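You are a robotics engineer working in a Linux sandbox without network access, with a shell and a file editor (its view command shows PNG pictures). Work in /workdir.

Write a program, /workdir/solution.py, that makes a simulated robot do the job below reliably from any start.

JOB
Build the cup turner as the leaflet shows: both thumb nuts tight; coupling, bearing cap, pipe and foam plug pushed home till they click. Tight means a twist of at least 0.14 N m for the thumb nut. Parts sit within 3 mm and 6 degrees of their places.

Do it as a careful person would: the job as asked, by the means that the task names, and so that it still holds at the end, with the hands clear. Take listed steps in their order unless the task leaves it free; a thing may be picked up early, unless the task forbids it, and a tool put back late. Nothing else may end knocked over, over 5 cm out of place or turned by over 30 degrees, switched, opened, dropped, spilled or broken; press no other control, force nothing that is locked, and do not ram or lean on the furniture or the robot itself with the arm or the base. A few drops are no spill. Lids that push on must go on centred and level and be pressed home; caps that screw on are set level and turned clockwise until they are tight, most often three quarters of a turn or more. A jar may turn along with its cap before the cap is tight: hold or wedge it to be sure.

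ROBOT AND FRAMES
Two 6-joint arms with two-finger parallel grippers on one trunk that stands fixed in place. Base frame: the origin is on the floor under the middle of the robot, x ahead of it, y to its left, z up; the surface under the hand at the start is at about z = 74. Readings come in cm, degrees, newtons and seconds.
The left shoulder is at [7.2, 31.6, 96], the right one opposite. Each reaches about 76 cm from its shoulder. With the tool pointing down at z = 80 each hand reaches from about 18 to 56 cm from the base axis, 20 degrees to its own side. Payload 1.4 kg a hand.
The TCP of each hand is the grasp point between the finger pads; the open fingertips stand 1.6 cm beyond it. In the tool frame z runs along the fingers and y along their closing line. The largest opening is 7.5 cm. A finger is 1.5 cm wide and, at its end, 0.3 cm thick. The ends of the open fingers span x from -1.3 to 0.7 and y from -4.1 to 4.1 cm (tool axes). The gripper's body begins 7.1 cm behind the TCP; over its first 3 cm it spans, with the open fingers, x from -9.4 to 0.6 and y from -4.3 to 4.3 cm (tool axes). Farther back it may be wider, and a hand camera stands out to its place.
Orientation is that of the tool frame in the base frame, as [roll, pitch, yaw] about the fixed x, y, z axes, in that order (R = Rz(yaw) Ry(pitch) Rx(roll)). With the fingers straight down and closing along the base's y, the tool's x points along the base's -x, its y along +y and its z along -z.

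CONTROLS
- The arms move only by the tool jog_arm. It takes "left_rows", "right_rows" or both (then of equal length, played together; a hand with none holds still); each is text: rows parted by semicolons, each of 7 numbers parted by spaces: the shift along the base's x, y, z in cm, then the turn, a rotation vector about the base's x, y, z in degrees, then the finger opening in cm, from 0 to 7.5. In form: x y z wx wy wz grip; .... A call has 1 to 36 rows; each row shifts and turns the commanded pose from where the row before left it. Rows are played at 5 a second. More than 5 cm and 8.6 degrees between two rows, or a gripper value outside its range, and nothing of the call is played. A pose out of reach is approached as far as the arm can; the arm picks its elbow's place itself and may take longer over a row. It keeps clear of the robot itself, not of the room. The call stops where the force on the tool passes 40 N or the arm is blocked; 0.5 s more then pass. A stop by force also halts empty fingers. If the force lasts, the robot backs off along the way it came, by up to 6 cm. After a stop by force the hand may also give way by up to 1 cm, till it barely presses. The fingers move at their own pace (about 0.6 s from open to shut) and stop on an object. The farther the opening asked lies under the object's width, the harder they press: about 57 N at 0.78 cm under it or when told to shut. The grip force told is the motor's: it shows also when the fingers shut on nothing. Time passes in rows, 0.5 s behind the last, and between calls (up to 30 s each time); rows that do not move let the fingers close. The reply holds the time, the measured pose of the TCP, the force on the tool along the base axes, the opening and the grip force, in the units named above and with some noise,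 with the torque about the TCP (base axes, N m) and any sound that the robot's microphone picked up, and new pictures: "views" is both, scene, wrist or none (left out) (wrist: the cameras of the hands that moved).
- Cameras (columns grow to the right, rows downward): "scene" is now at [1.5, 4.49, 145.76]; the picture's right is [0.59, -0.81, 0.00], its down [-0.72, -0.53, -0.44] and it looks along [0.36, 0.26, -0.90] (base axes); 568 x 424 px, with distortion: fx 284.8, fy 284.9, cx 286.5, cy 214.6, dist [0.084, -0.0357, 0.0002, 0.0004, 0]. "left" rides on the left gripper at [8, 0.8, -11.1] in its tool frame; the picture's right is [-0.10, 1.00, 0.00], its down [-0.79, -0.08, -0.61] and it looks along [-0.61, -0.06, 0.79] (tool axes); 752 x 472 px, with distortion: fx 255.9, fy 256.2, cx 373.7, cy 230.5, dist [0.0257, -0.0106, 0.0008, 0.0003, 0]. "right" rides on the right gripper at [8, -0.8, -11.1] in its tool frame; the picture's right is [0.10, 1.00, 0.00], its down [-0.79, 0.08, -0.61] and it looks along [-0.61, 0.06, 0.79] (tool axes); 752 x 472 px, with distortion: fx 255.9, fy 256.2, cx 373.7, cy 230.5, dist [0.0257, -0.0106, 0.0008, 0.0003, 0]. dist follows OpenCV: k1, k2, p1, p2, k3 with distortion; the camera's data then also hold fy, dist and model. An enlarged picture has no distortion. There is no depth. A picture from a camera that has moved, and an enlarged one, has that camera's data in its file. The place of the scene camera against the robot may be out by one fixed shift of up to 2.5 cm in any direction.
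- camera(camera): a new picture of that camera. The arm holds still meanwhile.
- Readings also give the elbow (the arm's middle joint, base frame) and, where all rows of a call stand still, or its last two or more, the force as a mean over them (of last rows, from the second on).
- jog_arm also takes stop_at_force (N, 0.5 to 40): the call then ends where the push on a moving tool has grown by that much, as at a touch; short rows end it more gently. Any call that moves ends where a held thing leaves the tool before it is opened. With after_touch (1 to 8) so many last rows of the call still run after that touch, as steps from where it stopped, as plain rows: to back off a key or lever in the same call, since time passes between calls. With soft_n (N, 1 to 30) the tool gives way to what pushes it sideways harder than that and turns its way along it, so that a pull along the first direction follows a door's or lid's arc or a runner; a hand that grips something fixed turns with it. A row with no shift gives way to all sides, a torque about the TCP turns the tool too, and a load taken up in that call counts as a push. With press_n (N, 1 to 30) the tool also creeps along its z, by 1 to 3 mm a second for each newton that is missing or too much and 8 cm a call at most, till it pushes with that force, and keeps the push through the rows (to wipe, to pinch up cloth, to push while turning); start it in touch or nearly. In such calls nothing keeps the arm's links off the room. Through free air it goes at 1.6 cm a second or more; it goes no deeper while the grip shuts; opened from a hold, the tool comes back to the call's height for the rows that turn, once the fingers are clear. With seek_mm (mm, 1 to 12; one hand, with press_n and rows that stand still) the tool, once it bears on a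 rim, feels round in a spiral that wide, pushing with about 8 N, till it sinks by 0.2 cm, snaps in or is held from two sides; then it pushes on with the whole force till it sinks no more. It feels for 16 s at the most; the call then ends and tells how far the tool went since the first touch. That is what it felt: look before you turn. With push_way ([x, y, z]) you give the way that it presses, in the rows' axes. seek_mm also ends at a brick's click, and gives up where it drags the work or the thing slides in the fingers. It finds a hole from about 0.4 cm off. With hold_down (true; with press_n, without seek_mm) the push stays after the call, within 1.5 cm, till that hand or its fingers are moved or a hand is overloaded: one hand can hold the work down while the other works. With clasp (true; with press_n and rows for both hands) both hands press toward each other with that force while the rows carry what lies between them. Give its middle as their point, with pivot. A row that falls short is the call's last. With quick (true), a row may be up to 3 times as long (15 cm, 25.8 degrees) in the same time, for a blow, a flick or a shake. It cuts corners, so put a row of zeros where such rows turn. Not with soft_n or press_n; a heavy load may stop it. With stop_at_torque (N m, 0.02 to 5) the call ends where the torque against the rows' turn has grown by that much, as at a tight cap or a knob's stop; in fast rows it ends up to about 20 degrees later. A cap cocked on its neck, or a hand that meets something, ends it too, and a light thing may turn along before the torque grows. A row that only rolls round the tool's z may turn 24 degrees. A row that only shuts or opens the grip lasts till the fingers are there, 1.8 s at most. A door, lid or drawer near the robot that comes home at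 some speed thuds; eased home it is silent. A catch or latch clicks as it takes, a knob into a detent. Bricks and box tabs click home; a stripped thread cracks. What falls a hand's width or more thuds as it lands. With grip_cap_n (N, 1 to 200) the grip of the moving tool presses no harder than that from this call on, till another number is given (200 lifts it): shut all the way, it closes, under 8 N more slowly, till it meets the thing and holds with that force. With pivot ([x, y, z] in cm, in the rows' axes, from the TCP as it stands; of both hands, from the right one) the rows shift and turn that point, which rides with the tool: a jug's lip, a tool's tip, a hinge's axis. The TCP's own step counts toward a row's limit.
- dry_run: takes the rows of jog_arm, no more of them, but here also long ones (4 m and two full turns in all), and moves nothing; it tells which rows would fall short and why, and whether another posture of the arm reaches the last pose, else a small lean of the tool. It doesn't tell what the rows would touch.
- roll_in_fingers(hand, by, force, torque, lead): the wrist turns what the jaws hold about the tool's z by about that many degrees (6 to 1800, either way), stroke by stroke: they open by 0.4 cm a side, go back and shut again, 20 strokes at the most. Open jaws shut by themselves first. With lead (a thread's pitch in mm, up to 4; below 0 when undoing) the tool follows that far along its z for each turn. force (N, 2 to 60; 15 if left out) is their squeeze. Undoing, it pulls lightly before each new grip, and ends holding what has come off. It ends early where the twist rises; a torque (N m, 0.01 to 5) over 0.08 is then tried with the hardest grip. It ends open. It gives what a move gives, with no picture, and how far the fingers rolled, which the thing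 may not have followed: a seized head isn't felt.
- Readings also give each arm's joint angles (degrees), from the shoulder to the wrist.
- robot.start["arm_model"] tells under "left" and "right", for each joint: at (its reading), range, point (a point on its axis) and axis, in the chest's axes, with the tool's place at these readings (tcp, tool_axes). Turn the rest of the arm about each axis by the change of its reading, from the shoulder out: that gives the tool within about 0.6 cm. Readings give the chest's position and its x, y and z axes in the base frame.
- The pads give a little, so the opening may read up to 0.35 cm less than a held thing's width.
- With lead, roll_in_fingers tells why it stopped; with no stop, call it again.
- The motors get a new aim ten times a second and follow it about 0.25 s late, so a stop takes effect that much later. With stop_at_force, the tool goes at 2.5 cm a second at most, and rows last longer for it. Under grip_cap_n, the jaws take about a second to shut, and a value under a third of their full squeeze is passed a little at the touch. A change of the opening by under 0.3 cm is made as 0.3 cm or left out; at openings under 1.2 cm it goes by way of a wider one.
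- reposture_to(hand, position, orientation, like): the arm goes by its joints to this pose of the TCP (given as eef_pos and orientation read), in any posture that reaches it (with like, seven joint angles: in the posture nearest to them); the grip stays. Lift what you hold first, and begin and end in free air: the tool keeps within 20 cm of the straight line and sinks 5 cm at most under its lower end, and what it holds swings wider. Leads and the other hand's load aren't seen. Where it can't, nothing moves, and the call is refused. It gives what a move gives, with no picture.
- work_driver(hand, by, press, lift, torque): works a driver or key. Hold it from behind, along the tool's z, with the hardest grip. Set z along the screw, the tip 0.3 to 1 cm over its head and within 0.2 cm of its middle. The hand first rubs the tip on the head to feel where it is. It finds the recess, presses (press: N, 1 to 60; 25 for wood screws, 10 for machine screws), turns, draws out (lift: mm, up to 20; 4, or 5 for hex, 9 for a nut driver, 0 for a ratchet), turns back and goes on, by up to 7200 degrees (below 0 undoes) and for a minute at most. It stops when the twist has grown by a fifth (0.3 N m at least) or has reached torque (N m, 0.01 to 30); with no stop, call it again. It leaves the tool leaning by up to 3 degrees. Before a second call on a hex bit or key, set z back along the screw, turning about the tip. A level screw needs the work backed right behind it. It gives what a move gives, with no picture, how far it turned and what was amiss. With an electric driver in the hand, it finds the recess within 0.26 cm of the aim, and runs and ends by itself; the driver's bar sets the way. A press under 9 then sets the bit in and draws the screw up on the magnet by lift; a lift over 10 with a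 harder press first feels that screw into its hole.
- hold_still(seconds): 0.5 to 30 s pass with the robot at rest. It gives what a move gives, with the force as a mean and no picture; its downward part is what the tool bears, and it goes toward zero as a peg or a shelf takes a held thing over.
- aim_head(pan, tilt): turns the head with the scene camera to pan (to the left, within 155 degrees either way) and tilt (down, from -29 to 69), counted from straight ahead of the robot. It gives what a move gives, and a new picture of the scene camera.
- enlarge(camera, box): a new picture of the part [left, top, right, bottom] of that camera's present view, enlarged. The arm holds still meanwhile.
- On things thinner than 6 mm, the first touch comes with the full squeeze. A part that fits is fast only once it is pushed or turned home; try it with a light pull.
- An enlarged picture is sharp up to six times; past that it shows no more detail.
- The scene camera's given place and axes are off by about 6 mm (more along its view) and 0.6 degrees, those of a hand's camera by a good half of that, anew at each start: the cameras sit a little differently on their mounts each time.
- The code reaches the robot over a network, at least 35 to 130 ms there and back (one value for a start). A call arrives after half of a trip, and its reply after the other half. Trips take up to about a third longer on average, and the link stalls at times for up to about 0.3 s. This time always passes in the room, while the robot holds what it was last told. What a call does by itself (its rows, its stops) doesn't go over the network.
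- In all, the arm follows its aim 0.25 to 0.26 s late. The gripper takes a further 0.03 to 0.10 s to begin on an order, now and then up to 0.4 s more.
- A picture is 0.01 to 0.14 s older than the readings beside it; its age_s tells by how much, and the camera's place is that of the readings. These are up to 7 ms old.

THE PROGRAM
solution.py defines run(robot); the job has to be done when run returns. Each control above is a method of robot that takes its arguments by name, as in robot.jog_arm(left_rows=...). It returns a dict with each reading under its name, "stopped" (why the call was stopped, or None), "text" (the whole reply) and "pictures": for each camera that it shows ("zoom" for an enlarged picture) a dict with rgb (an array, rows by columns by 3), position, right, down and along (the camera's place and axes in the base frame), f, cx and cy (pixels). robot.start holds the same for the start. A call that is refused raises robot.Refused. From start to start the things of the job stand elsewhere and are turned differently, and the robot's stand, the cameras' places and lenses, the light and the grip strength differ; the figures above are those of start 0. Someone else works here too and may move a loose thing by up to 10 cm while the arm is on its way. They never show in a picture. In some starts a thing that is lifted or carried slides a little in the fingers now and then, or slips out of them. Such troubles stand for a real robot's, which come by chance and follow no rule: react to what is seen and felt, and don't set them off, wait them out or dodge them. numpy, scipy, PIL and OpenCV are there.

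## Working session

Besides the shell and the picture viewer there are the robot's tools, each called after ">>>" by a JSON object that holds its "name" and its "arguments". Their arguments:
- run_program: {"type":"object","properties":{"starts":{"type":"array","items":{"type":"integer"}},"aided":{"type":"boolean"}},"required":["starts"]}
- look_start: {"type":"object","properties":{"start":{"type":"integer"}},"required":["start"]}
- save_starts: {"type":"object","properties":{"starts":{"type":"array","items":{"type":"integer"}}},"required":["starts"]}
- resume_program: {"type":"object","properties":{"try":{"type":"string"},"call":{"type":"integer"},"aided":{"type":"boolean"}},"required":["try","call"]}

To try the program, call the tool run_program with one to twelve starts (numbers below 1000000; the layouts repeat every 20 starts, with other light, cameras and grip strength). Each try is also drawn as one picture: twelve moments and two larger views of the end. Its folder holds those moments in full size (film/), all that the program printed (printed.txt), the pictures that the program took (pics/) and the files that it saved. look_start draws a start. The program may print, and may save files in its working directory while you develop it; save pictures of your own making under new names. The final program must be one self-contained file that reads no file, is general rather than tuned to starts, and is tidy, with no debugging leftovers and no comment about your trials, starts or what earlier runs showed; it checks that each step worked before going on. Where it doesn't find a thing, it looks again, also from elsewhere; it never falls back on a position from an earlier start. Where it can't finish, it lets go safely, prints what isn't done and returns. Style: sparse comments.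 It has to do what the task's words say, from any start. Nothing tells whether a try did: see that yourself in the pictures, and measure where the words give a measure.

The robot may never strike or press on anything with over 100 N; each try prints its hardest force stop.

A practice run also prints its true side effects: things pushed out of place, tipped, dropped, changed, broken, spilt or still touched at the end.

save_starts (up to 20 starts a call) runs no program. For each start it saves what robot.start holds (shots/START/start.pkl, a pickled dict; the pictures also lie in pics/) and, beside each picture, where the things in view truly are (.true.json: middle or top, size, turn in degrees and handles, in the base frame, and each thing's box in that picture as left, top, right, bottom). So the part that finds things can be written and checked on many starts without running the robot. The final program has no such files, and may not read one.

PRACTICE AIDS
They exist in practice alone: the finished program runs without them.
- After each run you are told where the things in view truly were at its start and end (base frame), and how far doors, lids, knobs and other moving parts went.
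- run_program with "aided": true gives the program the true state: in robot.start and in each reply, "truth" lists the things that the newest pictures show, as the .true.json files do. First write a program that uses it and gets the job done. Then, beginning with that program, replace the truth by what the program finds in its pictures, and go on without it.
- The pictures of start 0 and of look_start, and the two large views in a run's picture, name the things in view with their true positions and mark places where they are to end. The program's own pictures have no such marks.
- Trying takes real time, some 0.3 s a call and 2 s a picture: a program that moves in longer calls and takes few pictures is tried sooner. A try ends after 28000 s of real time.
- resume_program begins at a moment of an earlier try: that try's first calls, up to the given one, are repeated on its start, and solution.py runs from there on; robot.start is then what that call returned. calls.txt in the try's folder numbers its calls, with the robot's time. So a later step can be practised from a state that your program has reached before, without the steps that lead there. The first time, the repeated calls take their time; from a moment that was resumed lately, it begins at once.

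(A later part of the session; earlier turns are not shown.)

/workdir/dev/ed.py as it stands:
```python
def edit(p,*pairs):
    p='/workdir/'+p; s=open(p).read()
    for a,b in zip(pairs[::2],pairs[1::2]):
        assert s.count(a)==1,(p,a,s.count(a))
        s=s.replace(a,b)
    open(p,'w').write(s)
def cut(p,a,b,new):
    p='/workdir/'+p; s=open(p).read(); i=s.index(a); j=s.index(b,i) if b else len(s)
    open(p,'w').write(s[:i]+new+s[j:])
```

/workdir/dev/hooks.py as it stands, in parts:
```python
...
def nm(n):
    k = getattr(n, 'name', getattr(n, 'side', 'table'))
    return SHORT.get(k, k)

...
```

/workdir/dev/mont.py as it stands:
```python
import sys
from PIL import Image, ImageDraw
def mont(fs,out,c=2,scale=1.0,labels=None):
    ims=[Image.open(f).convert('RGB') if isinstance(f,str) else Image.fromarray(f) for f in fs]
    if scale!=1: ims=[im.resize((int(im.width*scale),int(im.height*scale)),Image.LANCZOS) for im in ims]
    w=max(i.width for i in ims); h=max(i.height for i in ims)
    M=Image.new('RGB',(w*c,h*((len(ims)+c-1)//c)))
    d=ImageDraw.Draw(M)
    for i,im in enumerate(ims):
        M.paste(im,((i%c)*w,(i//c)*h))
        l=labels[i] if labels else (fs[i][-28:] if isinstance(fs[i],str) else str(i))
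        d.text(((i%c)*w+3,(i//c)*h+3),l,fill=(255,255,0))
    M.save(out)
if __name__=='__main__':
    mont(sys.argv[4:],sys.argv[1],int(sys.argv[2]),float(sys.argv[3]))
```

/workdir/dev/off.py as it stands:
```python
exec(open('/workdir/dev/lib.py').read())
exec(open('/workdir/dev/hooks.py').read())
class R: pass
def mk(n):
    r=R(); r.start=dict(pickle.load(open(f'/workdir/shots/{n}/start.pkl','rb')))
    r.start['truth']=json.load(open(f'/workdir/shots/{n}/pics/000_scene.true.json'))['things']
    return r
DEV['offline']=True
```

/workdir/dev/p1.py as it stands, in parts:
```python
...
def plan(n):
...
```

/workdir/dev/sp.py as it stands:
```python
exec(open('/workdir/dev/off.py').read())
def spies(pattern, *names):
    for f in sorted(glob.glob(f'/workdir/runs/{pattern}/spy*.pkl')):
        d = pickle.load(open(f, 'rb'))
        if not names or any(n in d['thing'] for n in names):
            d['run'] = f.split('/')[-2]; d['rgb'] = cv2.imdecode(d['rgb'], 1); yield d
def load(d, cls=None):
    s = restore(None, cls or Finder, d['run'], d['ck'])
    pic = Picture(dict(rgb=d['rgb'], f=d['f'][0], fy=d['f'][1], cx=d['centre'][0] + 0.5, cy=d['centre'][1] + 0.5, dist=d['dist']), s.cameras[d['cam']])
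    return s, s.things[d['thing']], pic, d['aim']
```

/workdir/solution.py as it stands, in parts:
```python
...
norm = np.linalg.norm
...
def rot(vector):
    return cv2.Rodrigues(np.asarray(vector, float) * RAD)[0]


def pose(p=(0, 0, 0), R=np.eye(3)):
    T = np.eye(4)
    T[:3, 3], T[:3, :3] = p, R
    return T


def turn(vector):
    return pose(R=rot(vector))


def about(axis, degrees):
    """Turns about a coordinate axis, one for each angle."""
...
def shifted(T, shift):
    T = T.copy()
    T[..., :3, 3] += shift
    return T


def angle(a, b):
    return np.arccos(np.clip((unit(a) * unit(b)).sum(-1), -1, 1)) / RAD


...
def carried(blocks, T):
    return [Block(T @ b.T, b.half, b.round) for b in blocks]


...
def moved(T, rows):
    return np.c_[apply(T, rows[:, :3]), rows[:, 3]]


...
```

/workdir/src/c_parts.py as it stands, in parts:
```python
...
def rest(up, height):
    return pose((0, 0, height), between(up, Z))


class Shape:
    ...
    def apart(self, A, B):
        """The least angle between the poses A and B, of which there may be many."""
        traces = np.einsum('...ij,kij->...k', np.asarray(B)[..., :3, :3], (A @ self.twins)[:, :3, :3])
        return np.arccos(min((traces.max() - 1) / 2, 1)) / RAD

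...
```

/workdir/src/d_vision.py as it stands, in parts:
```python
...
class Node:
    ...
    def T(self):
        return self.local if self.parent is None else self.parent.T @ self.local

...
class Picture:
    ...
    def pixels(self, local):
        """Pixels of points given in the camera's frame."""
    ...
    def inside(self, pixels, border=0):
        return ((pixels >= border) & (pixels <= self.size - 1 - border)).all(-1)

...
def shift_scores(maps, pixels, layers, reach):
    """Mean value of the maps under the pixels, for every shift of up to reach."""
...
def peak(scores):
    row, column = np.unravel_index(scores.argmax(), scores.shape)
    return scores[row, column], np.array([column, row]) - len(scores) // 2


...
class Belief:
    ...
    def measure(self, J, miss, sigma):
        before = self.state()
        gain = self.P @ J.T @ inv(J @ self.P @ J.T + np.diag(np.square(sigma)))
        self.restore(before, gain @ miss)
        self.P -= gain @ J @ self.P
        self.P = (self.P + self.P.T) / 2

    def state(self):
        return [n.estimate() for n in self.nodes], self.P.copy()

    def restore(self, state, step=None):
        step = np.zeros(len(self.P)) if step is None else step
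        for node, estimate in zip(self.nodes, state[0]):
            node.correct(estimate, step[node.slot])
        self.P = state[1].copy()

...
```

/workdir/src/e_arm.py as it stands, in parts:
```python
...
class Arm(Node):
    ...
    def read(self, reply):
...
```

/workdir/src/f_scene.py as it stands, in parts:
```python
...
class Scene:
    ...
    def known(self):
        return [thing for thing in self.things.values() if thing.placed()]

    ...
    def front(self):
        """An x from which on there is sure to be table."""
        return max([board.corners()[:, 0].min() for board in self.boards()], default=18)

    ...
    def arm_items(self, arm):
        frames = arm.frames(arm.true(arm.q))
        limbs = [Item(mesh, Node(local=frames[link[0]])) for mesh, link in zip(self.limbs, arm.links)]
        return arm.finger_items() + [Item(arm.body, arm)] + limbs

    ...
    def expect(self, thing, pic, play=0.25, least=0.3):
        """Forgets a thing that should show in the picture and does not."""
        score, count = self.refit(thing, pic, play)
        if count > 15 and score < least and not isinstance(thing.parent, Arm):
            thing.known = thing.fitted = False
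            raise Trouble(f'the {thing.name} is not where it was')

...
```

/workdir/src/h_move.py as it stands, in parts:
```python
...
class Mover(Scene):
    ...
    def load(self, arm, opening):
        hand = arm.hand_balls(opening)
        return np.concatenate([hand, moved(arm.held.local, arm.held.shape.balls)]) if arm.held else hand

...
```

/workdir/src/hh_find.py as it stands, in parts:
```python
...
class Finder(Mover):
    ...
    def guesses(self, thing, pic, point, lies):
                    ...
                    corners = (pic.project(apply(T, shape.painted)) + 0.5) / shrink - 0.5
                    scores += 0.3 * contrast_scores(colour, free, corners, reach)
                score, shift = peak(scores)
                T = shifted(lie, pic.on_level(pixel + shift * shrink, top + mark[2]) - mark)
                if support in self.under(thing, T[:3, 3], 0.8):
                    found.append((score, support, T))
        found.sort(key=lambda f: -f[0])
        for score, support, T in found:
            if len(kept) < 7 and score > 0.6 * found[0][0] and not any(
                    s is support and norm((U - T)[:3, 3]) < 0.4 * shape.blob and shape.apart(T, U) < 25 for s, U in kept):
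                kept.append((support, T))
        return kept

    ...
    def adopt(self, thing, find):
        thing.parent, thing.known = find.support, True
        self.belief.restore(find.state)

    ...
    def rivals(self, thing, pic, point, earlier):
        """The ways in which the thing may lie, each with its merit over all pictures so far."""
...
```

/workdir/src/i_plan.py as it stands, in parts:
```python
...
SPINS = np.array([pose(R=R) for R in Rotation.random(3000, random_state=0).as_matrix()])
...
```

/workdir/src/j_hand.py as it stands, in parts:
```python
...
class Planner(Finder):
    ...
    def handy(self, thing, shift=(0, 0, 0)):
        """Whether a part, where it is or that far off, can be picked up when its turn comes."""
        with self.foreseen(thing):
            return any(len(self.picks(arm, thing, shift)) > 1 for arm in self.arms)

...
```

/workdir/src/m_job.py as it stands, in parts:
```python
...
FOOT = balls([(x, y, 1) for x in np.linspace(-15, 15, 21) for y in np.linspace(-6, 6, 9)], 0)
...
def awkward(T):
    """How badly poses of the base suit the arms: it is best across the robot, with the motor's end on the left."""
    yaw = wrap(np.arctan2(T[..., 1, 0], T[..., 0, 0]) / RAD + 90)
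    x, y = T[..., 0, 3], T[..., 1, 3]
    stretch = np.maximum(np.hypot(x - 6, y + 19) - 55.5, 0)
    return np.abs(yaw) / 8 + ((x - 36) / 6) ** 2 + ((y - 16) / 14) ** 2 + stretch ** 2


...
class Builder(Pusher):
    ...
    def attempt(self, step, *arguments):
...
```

```bash
cd /workdir && grep "^\[3\(7[0-9]\|8[0-5]\) " runs/058_start63/log.txt | cut -c1-260; grep "^\[\(18[6-9]\|19[0-9]\|20[0-9]\) " runs/058_start62/log.txt | cut -c1-220; python - <<'E'
import pickle
for run,rng in (('058_start62',range(186,190)),('058_start72',range(385,390))):
    L=pickle.load(open(f'runs/{run}/log.pkl','rb'))
    for i in rng:
        n,k,r=L[i]
        if n=='jog_arm': print(i+1, r['t'],'L',r['left_eef_pos'],r['left_orientation'],r['left_ft_force'],r['left_gripper_width'], r['stopped'], r['left_joint angles'])
E
```

```text
[372 918s]   pic75 left x1.0 1.5s base:0.30/23(0.09) leaflet:0.84/190(0.12) B2:0.71/28(0.15) PU:0.65/60(0.09) MU:0.67/56(0.10) motor:0.42/100(0.11) foam:0.49/36(0.13) coup:0.50/70(0.05) tray:0.67/28(0.10) bar:0.45/158(0.12) n1:0.57/120(0.12) n2:0.62/109(0.08) 
[372 918s]       refit 0.25 0.50 70 0.06
[372 918s]   pic76 left x1.0 0.8s base:0.30/24(0.00) leaflet:0.84/190(0.01) B2:0.72/28(0.02) PU:0.65/61(0.00) MU:0.68/57(0.01) motor:0.44/100(0.01) foam:0.49/36(0.01) coup:0.51/71(0.02) tray:0.68/28(0.01) bar:0.51/159(0.01) n1:0.57/119(0.01) n2:0.64/109(0.00) 
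[372 918s]       refit 0.05 0.30 24 0.00
[372 918s]       refit 1.30 0.30 26 0.00
[372 918s]       refit 4 0.30 26 0.00
[372 918s] TROUBLE the base is not where it was
[375 935s] outlook 0 right (base)
[376 935s]   pic77 right x1.0 2.1s leaflet:0.71/114(0.14) B1:0.53/35(0.19) coup:0.23/36(0.14) R:0.48/167
[377 935s]     base [41. 26.] ((-15.19 0.39) (-20.23 0.40) (-29.41 0.27))
[378 935s]     base [39.  3.] ()
[381 949s] outlook 1 scene (base)
[382 949s]   pic78 scene x1.0 0.1s leaflet:0.66/77(0.12) B1:0.68/30(0.11) B2:0.78/72(0.10) pipe:0.78/34(0.10) foam:0.54/23(0.10) bush:0.64/20(0.10)
[383 949s]     base [41. 24.] ((71.29 1.07) (44.62 0.85))
[383 949s] ways coupling target (1 0) ((5.52 left False))
[385 951s]   pic79 left x1.0 2.3s base:0.28/28(0.10) leaflet:0.83/181(0.11) B2:0.74/30(0.13) PU:0.67/58(0.10) foam:0.55/29(0.11) coup:0.49/70(0.03) tray:0.68/30(0.08) L:0.53/111 MU:0.70/66(0.17) motor:0.45/99(0.19) bar:0.59/158(0.20) n1:0.60/117(0.21) n2:0.66/
[385 951s]       refit 0.25 0.49 70 0.03
[385 951s]       refit 1.30 0.48 70 0.03
[385 951s]       refit 4 0.50 68 0.04
[385 951s]   pic80 left x1.0 0.3s base:0.34/25(0.01) leaflet:0.84/181(0.01) B2:0.74/29(0.01) PU:0.68/59(0.01) MU:0.71/66(0.01) motor:0.45/99(0.00) pipe:0.60/12(0.01) foam:0.55/29(0.01) coup:0.49/69(0.01) tray:0.67/29(0.01) bar:0.60/158(0.00) n1:0.60/117(0.00) 
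[385 951s]       refit 0.05 0.34 25 0.00
[385 951s]       refit 1.30 0.33 26 0.00
[385 951s]       refit 4 0.34 26 0.00
[385 951s] hold [ 0.03  0.   -0.03  0.    0.19  0.02] 0.00
[187 421s]   pic47 left x1.0 3.4s base:0.53/55(0.10) leaflet:0.81/162(0.16) B1:0.77/261(0.08) B2:0.66/21(0.18) MU:0.81/22(0.07) pipe:0.33/21(0.19) cap:0.55/95(0.08) n1:0.65/24(0.11) L:0.51/142
[187 421s]       refit 0.25 0.65 24 0.00
[189 423s]   pic48 left x5.0 5.4s L:0.58/223 base:0.67/25(0.13) B1:0.67/102(0.11) cap:0.61/92(0.09) n1:0.58/129(0.07)
[189 423s]       refit 0.10 0.58 129 0.00
[190 426s] TROUBLE the left hand meets something
[192 430s] ways first nut target (6 0) ((11.41 left False))
[194 433s]   pic49 left x1.0 1.6s base:0.52/54(0.06) leaflet:0.80/164(0.09) B1:0.79/268(0.05) B2:0.67/22(0.09) MU:0.80/20(0.05) pipe:0.36/21(0.10) cap:0.55/95(0.05) n1:0.61/25(0.03) L:0.48/140
[194 433s]       refit 0.25 0.61 25 0.00
[196 434s]   pic50 left x5.0 4.4s L:0.57/221 base:0.66/26(0.10) B1:0.69/102(0.08) cap:0.64/86(0.07) n1:0.59/130(0.04)
[196 434s]       refit 0.10 0.59 130 0.00
[197 437s] TROUBLE the left hand meets something
[199 441s] ways first nut target (6 0) ((11.71 left False))
[201 444s]   pic51 left x1.0 2.0s base:0.50/55(0.08) leaflet:0.80/165(0.11) B1:0.76/257(0.07) B2:0.69/22(0.11) MU:0.81/23(0.06) pipe:0.32/22(0.12) cap:0.54/95(0.06) n1:0.64/24(0.05) L:0.48/140
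[201 444s]       refit 0.25 0.64 24 0.00
[203 446s]   pic52 left x4.8 3.3s L:0.58/225 base:0.68/29(0.10) B1:0.61/103(0.08) n1:0.61/126(0.05) cap:0.66/96(0.07)
[203 446s]       refit 0.10 0.61 126 0.00
[207 454s] gripped first nut 2.20 2.08 [-0.04 -0.08 -0.06 -0.05  0.07 -0.25]
[208 456s] lifted [ 0.8 -1.7 -1.3] [-0.26  0.1   0.85  0.3   0.41  0.05]
[209 457s] ways first nut target (1 0) ((6.40 left False))
188 423.2 L [36.92, 32.36, 77.88] [170.3, 16.9, 76.5] [-0.8, 2.1, 7.0] 4.4 None [-7.1, 20.0, 0.0, 131.2, 25.4, 70.9, -108.7]
190 426.2 L [36.96, 32.28, 77.77] [170.5, 16.3, 77.2] [-3.2, 1.9, 19.3] 4.4 None [-6.6, 20.1, 0.0, 131.4, 24.6, 71.6, -107.3]
386 894.0 L [40.22, -15.26, 80.07] [174.6, 19.3, 84.1] [4.2, -6.0, -0.6] 2.59 None [53.2, 72.6, 0.0, 30.5, 58.9, 81.1, -40.5]
387 895.6 L [39.5, -14.64, 81.57] [176.2, 17.7, 84.4] [-9.3, 13.0, 1.9] 2.59 None [53.4, 73.4, 0.0, 25.1, 65.7, 81.1, -40.4]
388 899.1 L [40.06, -12.8, 87.14] [177.7, 20.0, 86.6] [-3.7, 4.1, -0.9] 2.59 stopped in row 6 (left hand): the arm was blocked; the commanded pose is now the measured one [50.9, 66.8, 0.0, 25.6, 71.0, 78.4, -40.4]
390 910.0 L [41.0, 23.76, 90.86] [167.3, 15.2, 87.9] [3.2, -1.2, -0.6] 2.59 None [11.0, 8.3, 0.0, 112.3, 44.1, 77.3, -77.7]
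```

```bash
cd /workdir && python - <<'E'
exec(open('/workdir/dev/ed.py').read())
edit('src/f_scene.py', "if count > 15 and score < least and", "if count > 12 + 2 * thing.shape.mesh.radius and score < least and")
E
python dev/mont.py /tmp/m.png 2 1.0 runs/058_start62/v047.jpg runs/058_start62/v051.jpg; grep -n "62" runs/058_start62/calls.txt | head -0; sed -n '/^class Arm/,/def finger_items/p' src/e_arm.py | head -70 | cut -c1-150; sed -n 9,40p src/e_arm.py | cut -c1-150
```

```text
class Arm(Node):
    """The true pose of a TCP. Its unknowns are the joints' offsets, their sag, and their slack of the moment."""

    def __init__(self, robot, side, belief):
        super().__init__()
        self.robot, self.side, self.belief = robot, side, belief
        self.sign = s = -1 if side == 'left' else 1
        self.shoulder = np.array([6, -30 * s, 96])
        self.joints = [(self.shoulder, 2, s, 0), ((2, 0, 0), 1, 1, 0), ((0, 0, 26.4), 1, 1, 0),
                       ((-6, 0, 24.5), 1, 1, 0), ((0, 0, 7.4), 0, s, 90), ((0, 0, 0), 2, s, 0)]
        self.errors = np.r_[np.zeros(6), 0.5, 0.5, 0.3, np.zeros(6)]
        self.q = self.held = self.exit = None
        self.order = self.width = self.hold = WIDEST
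        belief.reset(self, np.r_[1.6, 1.6, 1.6, 2.5, 2.5, 3.2, 0.6, 0.6, 0.6, SLACK])
        self.read(robot.start)
        self.aim = self.q
        mount = camera_pose({'position': (8, -0.8 * s, -11.1), 'right': (0.098 * s, 0.995, 0),
                             'down': (-0.786, 0.0775 * s, -0.613), 'along': (-0.61, 0.06 * s, 0.79)})
        self.camera = Node(self, mount)
        belief.reset(self.camera, spread(0.32, 0.3))
        self.fingers = {k: finger(k) for k in (1, -1)}
        self.finger_balls = {k: balls(mesh.surface(1.3), 0.0) for k, mesh in self.fingers.items()}
        for rows in self.finger_balls.values():
            rows[:, 3] = np.clip(-0.06 * rows[:, 2], 0, None)
            rows[rows[:, 2] > 1.2, 2] = TIP
        self.body_blocks = [block((-9.5, 0.9), (-4.7, 4.7), (-9.3, -6.3)), rod(3.2, -21, -9, pose((-4.4, 0, 0))),
                            block((-2, 8), (-1.2, 1.2), (-15.5, -11.5))]
        self.body_blocks += carried([block((-1.6, 1.6), (-1.6, 1.6), (-3, 0))], mount)
        self.body = Mesh(box((-9.5, 0.9), (-4.9, 4.9), (-9.3, -6.35)), box((-7.4, -1.4), (-3, 3), (-21, -9)))
        self.body_balls = np.concatenate([
            balls(Mesh(box((-9.2, 0.6), (-4.4, 4.4), (-9, -6.6))).surface(2.6), 0.8),
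            balls([(-4.4, 0, z) for z in (-11, -14, -17)], 4.2), balls(apply(mount, [(0, 0, -1.3)]), 2.9),
            balls([(x, 0, -13.5) for x in (1, 3.5, 6)], 1.8)])
        # Links as (joint, from, to, radius)
        self.links = [(1, (0, 0, 8), (0, 0, 26.4), 5.5), (2, (-4, 0, 0), (-6, 0, 24.5), 4.8),
                      (3, (0, 0, 0), (0, 0, 7.4), 4.5), (3, (0, 0, 7.4), (-6.5, 0, 7.4), 4.2)]

    def frames(self, q):
        T, out = SAME, []
        for k, (offset, axis, sign, zero) in enumerate(self.joints):
            T = T @ shifted(about(axis, sign * (q[..., k] - zero)), offset)
            out.append(T)
        return out

    def forward(self, q):
        return self.frames(q)[-1] @ TOOL

    def inverse(self, T):
        """Joint angles for tool poses; not a number where the pose is too far."""
        wrist = T @ inv(TOOL)
        x, y, z = np.moveaxis(wrist[..., :3, 3] - self.shoulder, -1, 0)
        swing = np.arctan2(y, x) / RAD
        M = about(2, -swing) @ wrist
        pitch = np.arctan2(M[..., 0, 2], M[..., 2, 2]) % (2 * np.pi)
        u, v, forearm = np.hypot(x, y) - 2 - 7.4 * np.sin(pitch), z - 7.4 * np.cos(pitch), np.hypot(6, 24.5)
        cosine = (u * u + v * v - 26.4 ** 2 - forearm ** 2) / (2 * 26.4 * forearm)
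        bend = np.arccos(np.where(np.abs(cosine) < 1, cosine, np.nan))
        upper = (np.arctan2(u, v) - np.arctan2(forearm * np.sin(bend), 26.4 + forearm * np.cos(bend))) / RAD
        elbow = (bend + np.arctan2(6, 24.5)) / RAD
        return np.stack([self.sign * swing, upper, elbow, pitch / RAD - upper - elbow,
                         90 - self.sign * np.arcsin(np.clip(M[..., 1, 2], -1, 1)) / RAD,
                         self.sign * np.arctan2(M[..., 1, 0], M[..., 1, 1]) / RAD], -1)

    def error_slopes(self, q):
        """How the unknowns add to the joint readings; sag goes with each joint's lever."""
        levers = np.sin(np.cumsum(q[..., 1:4], -1) * RAD) * (1.0, 0.9, 0.7)
        S = np.tile(np.c_[np.eye(6), np.zeros((6, 3)), np.eye(6)], q.shape[:-1] + (1, 1))
        S[..., [1, 2, 3], [6, 7, 8]] = np.cumsum(levers[..., ::-1], -1)[..., ::-1] - (1.5, 0.9, 0.1)
        return S

SLACK = np.array([0.05, 0.07, 0.09, 0.12, 0.14, 0.2])
WIDEST, TIP = 7.5, 1.52
TRUNK = Solids([block((-20, 16.8), (-43.7, 43.7), (78.4, 86.6)), rod(7, 60, 150)]
               + [rod(6.6, 80, 107, pose((6, y, 0))) for y in (-30, 30)])
# Cross-sections of a finger: z, x of the back edge, and y of the inner and outer face
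FINGER = [(1.28, -0.45, -0.03, 0.24), (0.98, -0.75, -0.02, 0.37), (0.08, -1.77, 0.03, 0.53), (-1.12, -2.81, 0.1, 0.72),
          (-2.32, -3.86, 0.16, 1.19), (-3.92, -5.5, 0.24, 1.85), (-5, -9.2, 0.3, 2.28), (-5.52, -9.2, 0.33, 2.49),
          (-6.3, -9.2, 0.37, 2.47)]


def finger(sign):
    rings = []
    for z, back, inner, outer in FINGER[::-1]:
        front = 0.52 if z > 1 else 0.63 - 0.01 * z
        rings.append(np.array([(back, inner, z), (front, inner, z), (front, outer, z), (back, outer, z)]))
    faces = [rings[0][::-1], rings[-1]]
    faces += [np.array([p[i - 1], p[i], q[i], q[i - 1]]) for p, q in zip(rings, rings[1:]) for i in range(4)]
    return Mesh([(face * (1, sign, 1))[::sign] for face in faces])


class Arm(Node):
    """The true pose of a TCP. Its unknowns are the joints' offsets, their sag, and their slack of the moment."""

    def __init__(self, robot, side, belief):
        super().__init__()
        self.robot, self.side, self.belief = robot, side, belief
        self.sign = s = -1 if side == 'left' else 1
        self.shoulder = np.array([6, -30 * s, 96])
        self.joints = [(self.shoulder, 2, s, 0), ((2, 0, 0), 1, 1, 0), ((0, 0, 26.4), 1, 1, 0),
                       ((-6, 0, 24.5), 1, 1, 0), ((0, 0, 7.4), 0, s, 90), ((0, 0, 0), 2, s, 0)]
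        self.errors = np.r_[np.zeros(6), 0.5, 0.5, 0.3, np.zeros(6)]
        self.q = self.held = self.exit = None
```

View /tmp/m.png

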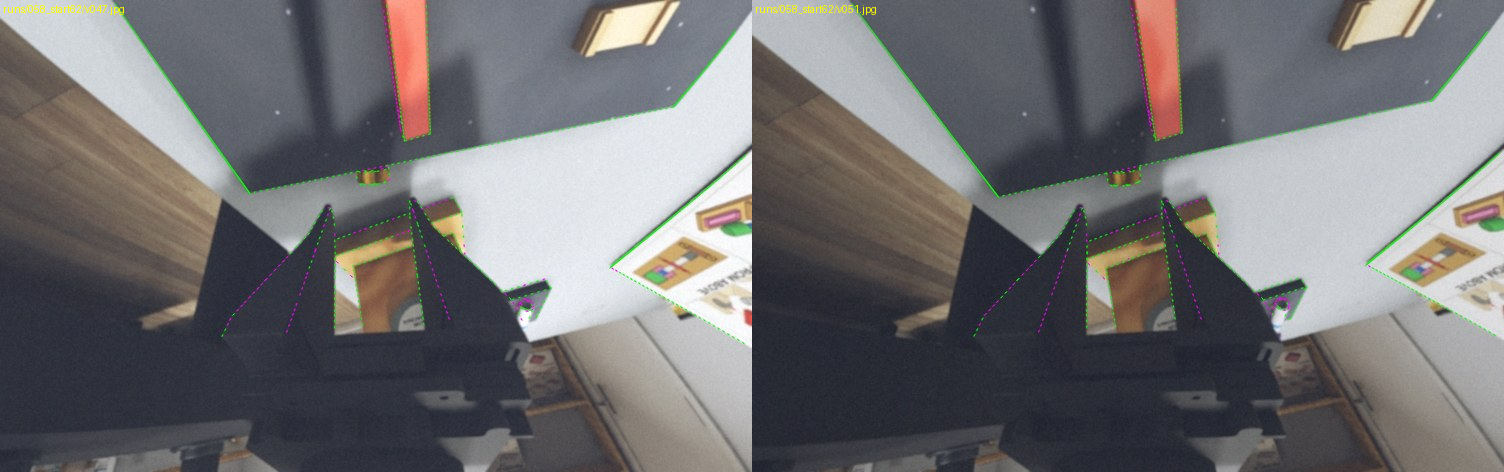

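```bash
cd /workdir && export OMP_NUM_THREADS=1 OPENBLAS_NUM_THREADS=1 && cat dev/build.py && python dev/build.py && python -m pyflakes solution.py 2>&1 | head; awk 'length>120 {print FILENAME": "FNR": "length}' solution.py | wc -l; for f in src/*.py; do awk -v f=$f 'length>120 && $0 !~ /^ *(say|spy|checkpoint)\(/ {print f":"FNR":"$0}' $f; done; head -32 solution.py
```

```text
import sys,glob,re
src=''.join(open(f).read() for f in sorted(glob.glob('/workdir/src/*.py')))
if len(sys.argv)==1:
    src=re.sub(r'(?m)^ *(say|spy|checkpoint)\(.*\n','',src)
for f in sys.argv[1:]:
    if '=' in f: src+='\n'+f+'\n'
    else: src+='\n\n'+open('/workdir/dev/'+f+'.py').read()
compile(src,'solution.py','exec')
open('/workdir/solution.py','w').write(src)
print(len(src.splitlines()),'lines')
2808 lines
python3.13: No module named pyflakes
14
src/c_parts.py:51:            if self.apart(T, [U for U in kept if abs(U[2, 3] - T[2, 3]) < 0.3] or [T @ turn(99 * (X + Y + Z))]) > degrees:
src/c_parts.py:107:    rests = [pose((0, 0, 3.2)), rest(X, 1.2)] + [pose((0, 0, 2.55), rot(6 * Y) @ rot(roll * X)) for roll in (0, -45, 45)]
src/c_parts.py:182:         'coupling': [block((0.3, 2.7), (-1.2, 4.2), (1.8, 2.25))], 'bush': [block((7.3, 9.7), (-1.5, 4.5), (1.8, 2.25))]}
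src/d_vision.py:154:        keep = pic.inside(pic.pixels(points), 4 if clip else -9999) & (norm(points[:, :2], axis=1) < 1.7 * points[:, 2] - 1)
src/d_vision.py:322:            score, shift = peak(shift_scores(maps, (pixels + bend + 0.5) / shrink - 0.5, layers, int(reach / shrink) + 2))
src/f_scene.py:112:        return [thing.item for thing in self.known()] + [self.plate] + self.arm_items(self.left) + self.arm_items(self.right)
src/h_move.py:73:        return blocks + [b for thing in self.known() if thing not in without for b in carried(thing.shape.blocks, thing.T)]
src/hh_find.py:99:        return [np.r_[plan[tops][k], level] for k in np.argsort(-blob[tops])[:4] if blob[tops][k] > 0.3 * blob[tops].max()]
src/hh_find.py:135:                    s is support and norm((U - T)[:3, 3]) < 0.4 * shape.blob and shape.apart(T, U) < 25 for s, U in kept):
src/i_plan.py:84:    cost = sum((angle(SPINS[:, :3, :3] @ grip.T[:3, 2], (0.3, 0.65 * arm.sign, -0.7)) / 45) ** 2 for arm, grip, _ in hands)
src/j_hand.py:237:        for local in [thing.local] + [shifted(before, slide * down) for slide in slides] + [*before @ thing.shape.flips]:
src/m_job.py:58:        spots = [(x, y, now[2, 3]) for x in np.arange(self.front() + 7, 50, 1.5) for y in np.arange(low + 38, high - 38, 0.7)]
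src/m_job.py:59:        places = shifted(np.repeat(about(2, np.r_[-120:-60:5, -60:240:15])[:, None], len(spots), 1), spots).reshape(-1, 4, 4)
src/m_job.py:60:        places = np.array([now] + [T for T in places[awkward(places) < limit] if moved(T, FOOT)[:, 0].min() > self.front() - 2])
"""Builds the cup turner.

Models of the parts are fitted to the pictures. One Kalman filter holds the poses of all things together with the
errors of the arms and cameras, so a held part can be brought onto its place by sight.
Lengths are in cm, angles in degrees, and poses are 4x4 matrices.
"""
import contextlib
import functools
import itertools
from collections import namedtuple

import cv2
import numpy as np
from scipy.ndimage import gaussian_filter1d
from scipy.spatial.transform import Rotation

X, Y, Z = np.eye(3)
SAME = np.eye(4)
CUBE = np.array(list(itertools.product((-1, 1), repeat=3)))
RAD = np.pi / 180
norm = np.linalg.norm
inv = np.linalg.inv


class Trouble(Exception):
    """A step did not work out."""


# ---------------------------------------------------------------- geometry

def unit(v):
    return np.asarray(v, float) / (norm(v, axis=-1, keepdims=True) + 1e-12)
```

```bash
cd /workdir && export OMP_NUM_THREADS=1 OPENBLAS_NUM_THREADS=1 && python - <<'E'
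exec(open('/workdir/dev/ed.py').read())
edit('src/c_parts.py', '''            if self.apart(T, [U for U in kept if abs(U[2, 3] - T[2, 3]) < 0.3] or [T @ turn(99 * (X + Y + Z))]) > degrees:
''', '''            level = [U for U in kept if abs(U[2, 3] - T[2, 3]) < 0.3]
            if not level or self.apart(T, level) > degrees:
''', '''    rests = [pose((0, 0, 3.2)), rest(X, 1.2)] + [pose((0, 0, 2.55), rot(6 * Y) @ rot(roll * X)) for roll in (0, -45, 45)]
''', '''    rests = [pose((0, 0, 3.2)), rest(X, 1.2)]
    rests += [pose((0, 0, 2.55), rot(6 * Y) @ rot(roll * X)) for roll in (0, -45, 45)]
''', '''(1.8, 2.25))], 'bush': [block''', '''(1.8, 2.25))],
         'bush': [block''')
edit('src/d_vision.py', '''        keep = pic.inside(pic.pixels(points), 4 if clip else -9999) & (norm(points[:, :2], axis=1) < 1.7 * points[:, 2] - 1)
''', '''        keep = pic.inside(pic.pixels(points), 4 if clip else -9999)
        keep &= norm(points[:, :2], axis=1) < 1.7 * points[:, 2] - 1
''', '''            score, shift = peak(shift_scores(maps, (pixels + bend + 0.5) / shrink - 0.5, layers, int(reach / shrink) + 2))
''', '''            bent = (pixels + bend + 0.5) / shrink - 0.5
            score, shift = peak(shift_scores(maps, bent, layers, int(reach / shrink) + 2))
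''')
edit('src/f_scene.py', '''        return [thing.item for thing in self.known()] + [self.plate] + self.arm_items(self.left) + self.arm_items(self.right)
''', '''        robot = [self.plate] + self.arm_items(self.left) + self.arm_items(self.right)
        return [thing.item for thing in self.known()] + robot
''')
edit('src/h_move.py', '''        return blocks + [b for thing in self.known() if thing not in without for b in carried(thing.shape.blocks, thing.T)]
''', '''        things = [thing for thing in self.known() if thing not in without]
        return blocks + [b for thing in things for b in carried(thing.shape.blocks, thing.T)]
''')
edit('src/hh_find.py', '''        return [np.r_[plan[tops][k], level] for k in np.argsort(-blob[tops])[:4] if blob[tops][k] > 0.3 * blob[tops].max()]
''', '''        spots, marks = plan[tops], blob[tops]
        return [np.r_[spots[k], level] for k in np.argsort(-marks)[:4] if marks[k] > 0.3 * marks.max()]
''', '''            if len(kept) < 7 and score > 0.6 * found[0][0] and not any(
                    s is support and norm((U - T)[:3, 3]) < 0.4 * shape.blob and shape.apart(T, U) < 25 for s, U in kept):
''', '''            close = [U for s, U in kept if s is support and norm((U - T)[:3, 3]) < 0.4 * shape.blob]
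            if len(kept) < 7 and score > 0.6 * found[0][0] and (not close or shape.apart(T, close) >= 25):
''')
edit('src/i_plan.py', '''    cost = sum((angle(SPINS[:, :3, :3] @ grip.T[:3, 2], (0.3, 0.65 * arm.sign, -0.7)) / 45) ** 2 for arm, grip, _ in hands)
''', '''    cost = sum((angle(SPINS[:, :3, :3] @ grip.T[:3, 2], (0.3, 0.65 * arm.sign, -0.7)) / 45) ** 2
               for arm, grip, _ in hands)
''')
edit('src/j_hand.py', '''        for local in [thing.local] + [shifted(before, slide * down) for slide in slides] + [*before @ thing.shape.flips]:
''', '''        for local in [thing.local, *(shifted(before, slide * down) for slide in slides), *before @ thing.shape.flips]:
''')
edit('src/m_job.py', '''        spots = [(x, y, now[2, 3]) for x in np.arange(self.front() + 7, 50, 1.5) for y in np.arange(low + 38, high - 38, 0.7)]
        places = shifted(np.repeat(about(2, np.r_[-120:-60:5, -60:240:15])[:, None], len(spots), 1), spots).reshape(-1, 4, 4)
        places = np.array([now] + [T for T in places[awkward(places) < limit] if moved(T, FOOT)[:, 0].min() > self.front() - 2])
''', '''        front, yaws = self.front(), about(2, np.r_[-120:-60:5, -60:240:15])
        spots = [(x, y, now[2, 3]) for x in np.arange(front + 7, 50, 1.5) for y in np.arange(low + 38, high - 38, 0.7)]
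        places = shifted(np.repeat(yaws[:, None], len(spots), 1), spots).reshape(-1, 4, 4)
        places = [T for T in places[awkward(places) < limit] if moved(T, FOOT)[:, 0].min() > front - 2]
        places = np.array([now] + places)
''')
E
python dev/build.py; cat > dev/lint.py <<'E'
import ast, re, collections, builtins
src = open('/workdir/solution.py').read(); tree = ast.parse(src)
words = collections.Counter(re.findall(r'[A-Za-z_]\w*', src))
for n in ast.walk(tree):
    if isinstance(n, (ast.FunctionDef, ast.ClassDef)) and words[n.name] < 2 and not n.name.startswith('__'): print('unused def', n.name)
    if isinstance(n, ast.FunctionDef):
        st = {x.id for x in ast.walk(n) if isinstance(x, ast.Name) and isinstance(x.ctx, ast.Store)} | {a.arg for a in n.args.args}
        ld = {x.id for x in ast.walk(n) if isinstance(x, ast.Name) and isinstance(x.ctx, ast.Load)}
        if st - ld - {'_', 'self'}: print('unused in', n.name, st - ld - {'_', 'self'})
top = {x.id for n in tree.body if isinstance(n, ast.Assign) for t in n.targets for x in ast.walk(t) if isinstance(x, ast.Name)}
print('unused consts', [t for t in top if words[t] < 2])
defined = top | {n.name for n in ast.walk(tree) if isinstance(n, (ast.FunctionDef, ast.ClassDef))} | set(dir(builtins)) | {x.id for x in ast.walk(tree) if isinstance(x, ast.Name) and isinstance(x.ctx, ast.Store)} | {a.arg for a in ast.walk(tree) if isinstance(a, ast.arg)} | {(a.asname or a.name) for n in ast.walk(tree) if isinstance(n, (ast.Import, ast.ImportFrom)) for a in n.names} | {n.name for n in ast.walk(tree) if isinstance(n, ast.ExceptHandler)}
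print('undefined', {x.id for x in ast.walk(tree) if isinstance(x, ast.Name)} - defined)
st = {x.attr for x in ast.walk(tree) if isinstance(x, ast.Attribute) and isinstance(x.ctx, ast.Store)}; ld = {x.attr for x in ast.walk(tree) if isinstance(x, ast.Attribute) and isinstance(x.ctx, ast.Load)}
print('unused attrs', st - ld); print('long', [i + 1 for i, l in enumerate(src.split('\n')) if len(l) > 120])
E
python dev/lint.py; (time python dev/mock.py 9 "motor upright" 2>&1 | tail -5 | cut -c1-200) 2>&1 | tail -9
```

```text
2819 lines
unused def measure
unused consts []
undefined set()
unused attrs {'spacing'}
long []
    self.advance(thing, picks, fitters, way)
    ~~~~~~~~~~~~^^^^^^^^^^^^^^^^^^^^^^^^^^^^
  File "/workdir/src/j_hand.py", line 374, in advance
    raise Trouble(f'no grip is found for the {thing.name}')
Trouble: no grip is found for the second nut

real	1m55.603s
user	1m55.302s
sys	0m0.175s
```

```bash
cd /workdir && export OMP_NUM_THREADS=1 OPENBLAS_NUM_THREADS=1 && grep -n "def measure" -B2 -A14 src/d_vision.py; grep -n "spacing" src/*.py; grep -n "measure\|spacing" dev/hooks.py dev/mock.py dev/t8.py dev/ts.py | head; cat dev/mock.py | cut -c1-200; python dev/mock.py 9 "second nut" 2>&1 | grep -v "pic[0-9]" | cut -c1-200 | head -30
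```

```text
247-        self.P[:, node.slot] = self.P @ J.T
248-
249:    def measure(self, J, miss, sigma):
250-        before = self.state()
251-        gain = self.P @ J.T @ inv(J @ self.P @ J.T + np.diag(np.square(sigma)))
252-        self.restore(before, gain @ miss)
253-        self.P -= gain @ J @ self.P
254-        self.P = (self.P + self.P.T) / 2
255-
256-    def state(self):
257-        return [n.estimate() for n in self.nodes], self.P.copy()
258-
259-    def restore(self, state, step=None):
260-        step = np.zeros(len(self.P)) if step is None else step
261-        for node, estimate in zip(self.nodes, state[0]):
262-            node.correct(estimate, step[node.slot])
263-        self.P = state[1].copy()
src/b_mesh.py:105:    def surface(self, spacing):
src/b_mesh.py:110:        k = rng.choice(len(area), int(area.sum() / spacing ** 2) + 1, p=area / area.sum())
src/b_mesh.py:112:        edges = [np.linspace(p, q, int(2 * norm(q - p) / spacing) + 2)
src/b_mesh.py:115:        return points[np.unique(np.floor(points * 3 / spacing), axis=0, return_index=True)[1]]
src/d_vision.py:139:    def __init__(self, pic, item, others, spacing=6.0, clip=True):
src/d_vision.py:140:        self.pic, self.item, self.spacing = pic, item, spacing
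src/d_vision.py:149:        at = np.arange(spacing / 2, ends[-1] if len(ends) else 0, spacing)
# offline smoke test of the whole logic with ideal arms and eyes: python dev/mock.py layout first_step [score]
exec(open('/workdir/dev/ts.py').read())
M = dict(width={}, caps=0, score=float(sys.argv[3]) if len(sys.argv) > 3 else 0.6)
_give = Arm.give
def jog(self, plans, **o):
    for arm, aims in plans.items():
        assert np.isfinite(np.array(aims, float)).all()
        arm.rows(arm.aim, aims[-1], 1); arm.aim = aims[-1]; arm.q = aims[-1] - M.pop('lead' + arm.side, 0); arm.correct(arm.errors, 0)
        arm.opening = max(arm.order, M['width'].get(arm, 0)); arm.force = 0 * Z; arm.moment = np.array([0, 0, 0.3])
Mover.jog = jog
_feed = Handler.feed
Handler.feed = lambda self, arm, T, force: _feed(self, arm, T, 0 * force)
_bear = Pusher.bear
def bear(self, loads):
    if loads[0][1] > 10 and not (self.done[-1] == 'bush' and M['caps'] == 0): self.sounds += 'snap'
    return _bear(self, [(p._replace(T=p.arm.T), 0) for p, f in loads])
Pusher.bear = bear
_cap = Pusher.press_cap
def press_cap(self, cap):
    if not M['caps']: cap.local[2, 3] -= 0.13
    _cap(self, cap); M['caps'] += 1
Pusher.press_cap = press_cap
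_take = Handler.take
def take(self, arm, thing, grip):
    M['width'][arm] = grip.width - 0.1; return _take(self, arm, thing, grip)
Handler.take = take
_touch = Pusher.touch
def touch(self, arms, *a):
    for arm in arms: M['width'][arm] = 0
    return _touch(self, arms, *a)
Pusher.touch = touch
_screw = Screwer.screw
def screw(self, arm, nut):
    M['width'] = {a: 2.1 for a in self.arms}; _screw(self, arm, nut)
Screwer.screw = screw
_sq = Pusher.squeeze_home
def sq(self, c): _sq(self, c); self.sounds += 'snap'
Pusher.squeeze_home = sq
Scene.picture = lambda self, camera, *a: self.lenses[camera]
Scene.aim_head = lambda self, p: self.lenses['scene']
Scene.match = lambda self, pic: {t: (M['score'] if isinstance(t.parent, Arm) else 0.6, 50) for t in self.known()}
Scene.register = _register
Scene.call = lambda self, name, **k: {}
Finder.confirm = lambda self, t: t.known
def checkpoint(s, label): say('STEP', label)
_say = say
def say(*a):
    if not a[0].startswith((' ', 'press', 'stroke', 'tighten', 'back', 'try', 'hold')) or 'V' in os.environ: _say(*a)
n, first = int(sys.argv[1]), sys.argv[2]
s = upto(n, first); s.done = list(itertools.takewhile(first.__ne__, SEATS))
for a in s.arms: a.aim = a.q
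s.build(); s.retire()
[0 0s] STEP second nut
[0 0s] ways second nut target (0 0) ()
[0 0s] nudge second nut left [-3.  0.  0.] [ 0.26 -0.2  -0.94] 0
[0 0s] ways second nut target (0 0) ()
[0 0s] TROUBLE no grip is found for the second nut
[0 0s] ways second nut target (0 0) ()
[0 0s] TROUBLE no grip is found for the second nut
[0 0s] ways second nut target (0 0) ()
[0 0s] TROUBLE no grip is found for the second nut
[0 0s] ways second nut target (0 0) ()
[0 0s] TROUBLE no grip is found for the second nut
[0 0s] ways second nut target (0 0) ()
[0 0s] TROUBLE no grip is found for the second nut
[0 0s] ways second nut target (0 0) ()
[0 0s] TROUBLE no grip is found for the second nut
Traceback (most recent call last):
  File "/workdir/dev/mock.py", line 52, in <module>
    s.build(); s.retire()
    ~~~~~~~^^
  File "/workdir/src/m_job.py", line 169, in build
    self.attempt(self.fit, self.things[name])
    ~~~~~~~~~~~~^^^^^^^^^^^^^^^^^^^^^^^^^^^^^
  File "/workdir/src/m_job.py", line 152, in attempt
    raise reason
  File "/workdir/src/m_job.py", line 147, in attempt
    return step(*arguments)
  File "/workdir/src/m_job.py", line 113, in fit
    arm, twin, opening = self.fetch(thing, [self.right] if thing.name == 'pipe' else self.arms)
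                         ~~~~~~~~~~^^^^^^^^^^^^^^^^^^^^^^^^^^^^^^^^^^^^^^^^^^^^^^^^^^^^^^^^^^^^
  File "/workdir/src/j_hand.py", line 404, in fetch
```

```bash
cd /workdir && export OMP_NUM_THREADS=1 OPENBLAS_NUM_THREADS=1 && python - <<'E'
exec(open('/workdir/dev/ed.py').read())
cut('src/d_vision.py', '    def measure(self, J, miss, sigma):', '    def state(self):', '')
edit('src/d_vision.py', 'self.pic, self.item, self.spacing = pic, item, spacing', 'self.pic, self.item = pic, item')
E
cat > /tmp/m69.py <<'E'
import sys
src = open('/workdir/dev/mock.py').read().split("n, first = int")[0]
sys.argv = ['x', '9', 'x']
exec(src)
s = restore(None, Builder, '058_start69', 69)
exec(open('/workdir/dev/sp.py').read().split('\n', 1)[1])
d = [x for x in spies('058_start69') if x['ck'] == 69][0]
th = s.things['first nut']
pic = Picture(dict(rgb=d['rgb'], f=d['f'][0], fy=d['f'][1], cx=d['centre'][0] + 0.5, cy=d['centre'][1] + 0.5, dist=d['dist']), s.cameras[d['cam']])
s.adopt(th, s.rivals(th, pic, d['aim'], [])[0][1]); th.doubtful = False
Finder.confirm = lambda self, t: (setattr(t, 'doubtful', False), t.known)[1]
for a in s.arms: a.aim = a.q
s.attempt(s.make_way, th); print(th.T.round(2), nm(th.parent), s.handy(th))
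E
python /tmp/m69.py 2>&1 | cut -c1-200 | tail -16; python dev/mock.py 4 "coupling" 2>&1 | tail -12 | cut -c1-160
```

```text
[69 0s] ways first nut outlet (18 0) ()
[69 0s] ways first nut outlet (18 0) ((29.55 left False) (36.82 left True))
[69 0s] gripped first nut 2.20 2.10 [ 0.01  0.    0.    0.   -0.01 -0.  ]
[69 0s] lifted [0. 0. 0.] [ 0.01  0.    1.2   0.   -0.01  0.  ]
[69 0s] ways first nut outlet (1 0) ()
[69 0s] ways first nut outlet (1 0) ((27.18 left False) (34.22 left True))
[[  0.    -0.    -1.    32.  ]
 [  0.5    0.87  -0.   -22.  ]
 [  0.87  -0.5    0.    74.64]
 [  0.     0.     0.     1.  ]] table True
[0 0s] STEP foam plug
[0 0s] ways foam plug target (1 1) ((5.72 left False))
[0 0s] gripped foam plug 5.60 5.50 [ 0.   -0.    0.   -0.   -0.01  0.  ]
[0 0s] lifted [0. 0. 0.] [ 0.  -0.   1.2 -0.  -0.   0. ]
[0 0s] ways foam plug target (1 0) ((5.01 left False))
[0 0s] fed 1.97 [0. 0. 0.] [1.97 0.   0.  ]
[0 0s] fed -0.20 [0. 0. 0.] [-0.2  0.   0. ]
[0 0s] foam plug sits [ 0. -0. -0.  0.  0.  0.]
[0 0s] touch right 3.66 [ 0.    0.98 -0.17] [-1.  0. -0.]
[0 0s] touch left 6.14 [ 0.66 -0.66 -0.34] [ 0.24 -0.24  0.94]
[0 0s] STEP built
[0 0s] lean -0.00 0.00 ([-0.  0. -0.  0.  0.  0.] [ 0.  0. -0.  0.  0.  0.])
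```

```bash
cd /workdir && python dev/build.py hooks t8 MAXT=7 MAXS=3600 && cat dev/t8.py | cut -c1-240
```

```text
3040 lines
def judge(s):
    if 'truth' not in s.robot.start: return
    s.aim_head(s.base.T[:3, 3]); tr = s.call('hold_still', seconds=0.5)['truth']
    b = [t for t in tr if t['name'] == 'turner base'][0]; B = pose((*b['centre'][:2], 74), rot(b['yaw'] * Z)); W = {'base': SAME}; out = []
    for name, seat in SEATS.items():
        W[name] = W[seat.host] @ pose(seat.at); th = s.things[name]; want = apply(W[name], th.shape.mesh.middle)
        ts = [t for t in tr if t['name'].endswith(TN.get(name, name))]
        if not ts: out.append(nm(th) + ':unseen'); continue
        d = min((apply(inv(B), t['centre']) - want for t in ts), key=norm)
        if norm(d) > 0.2: out.append(f'{nm(th)}{d.round(2)}')
    print('JUDGE', ' '.join(out) or 'all within 0.2'); say('JUDGE', out)

def main(robot):
    s = begin(robot, Builder)
    try:
        if not s.done and 'RESUME' not in globals(): s.prepare()
        elif not s.done and globals().get('PREP'):
            s.survey = lambda: None; s.prepare()
        s.build()
    except Trouble as t:
        say('GAVE UP', t); print('GAVE UP', t)
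    finally:
        print(f"t={DEV['t']:.0f}", 'done:', len(s.done), 'troubles:', DEV.get('troubles'))
    s.retire()
    if len(s.done) == 12: judge(s)
```

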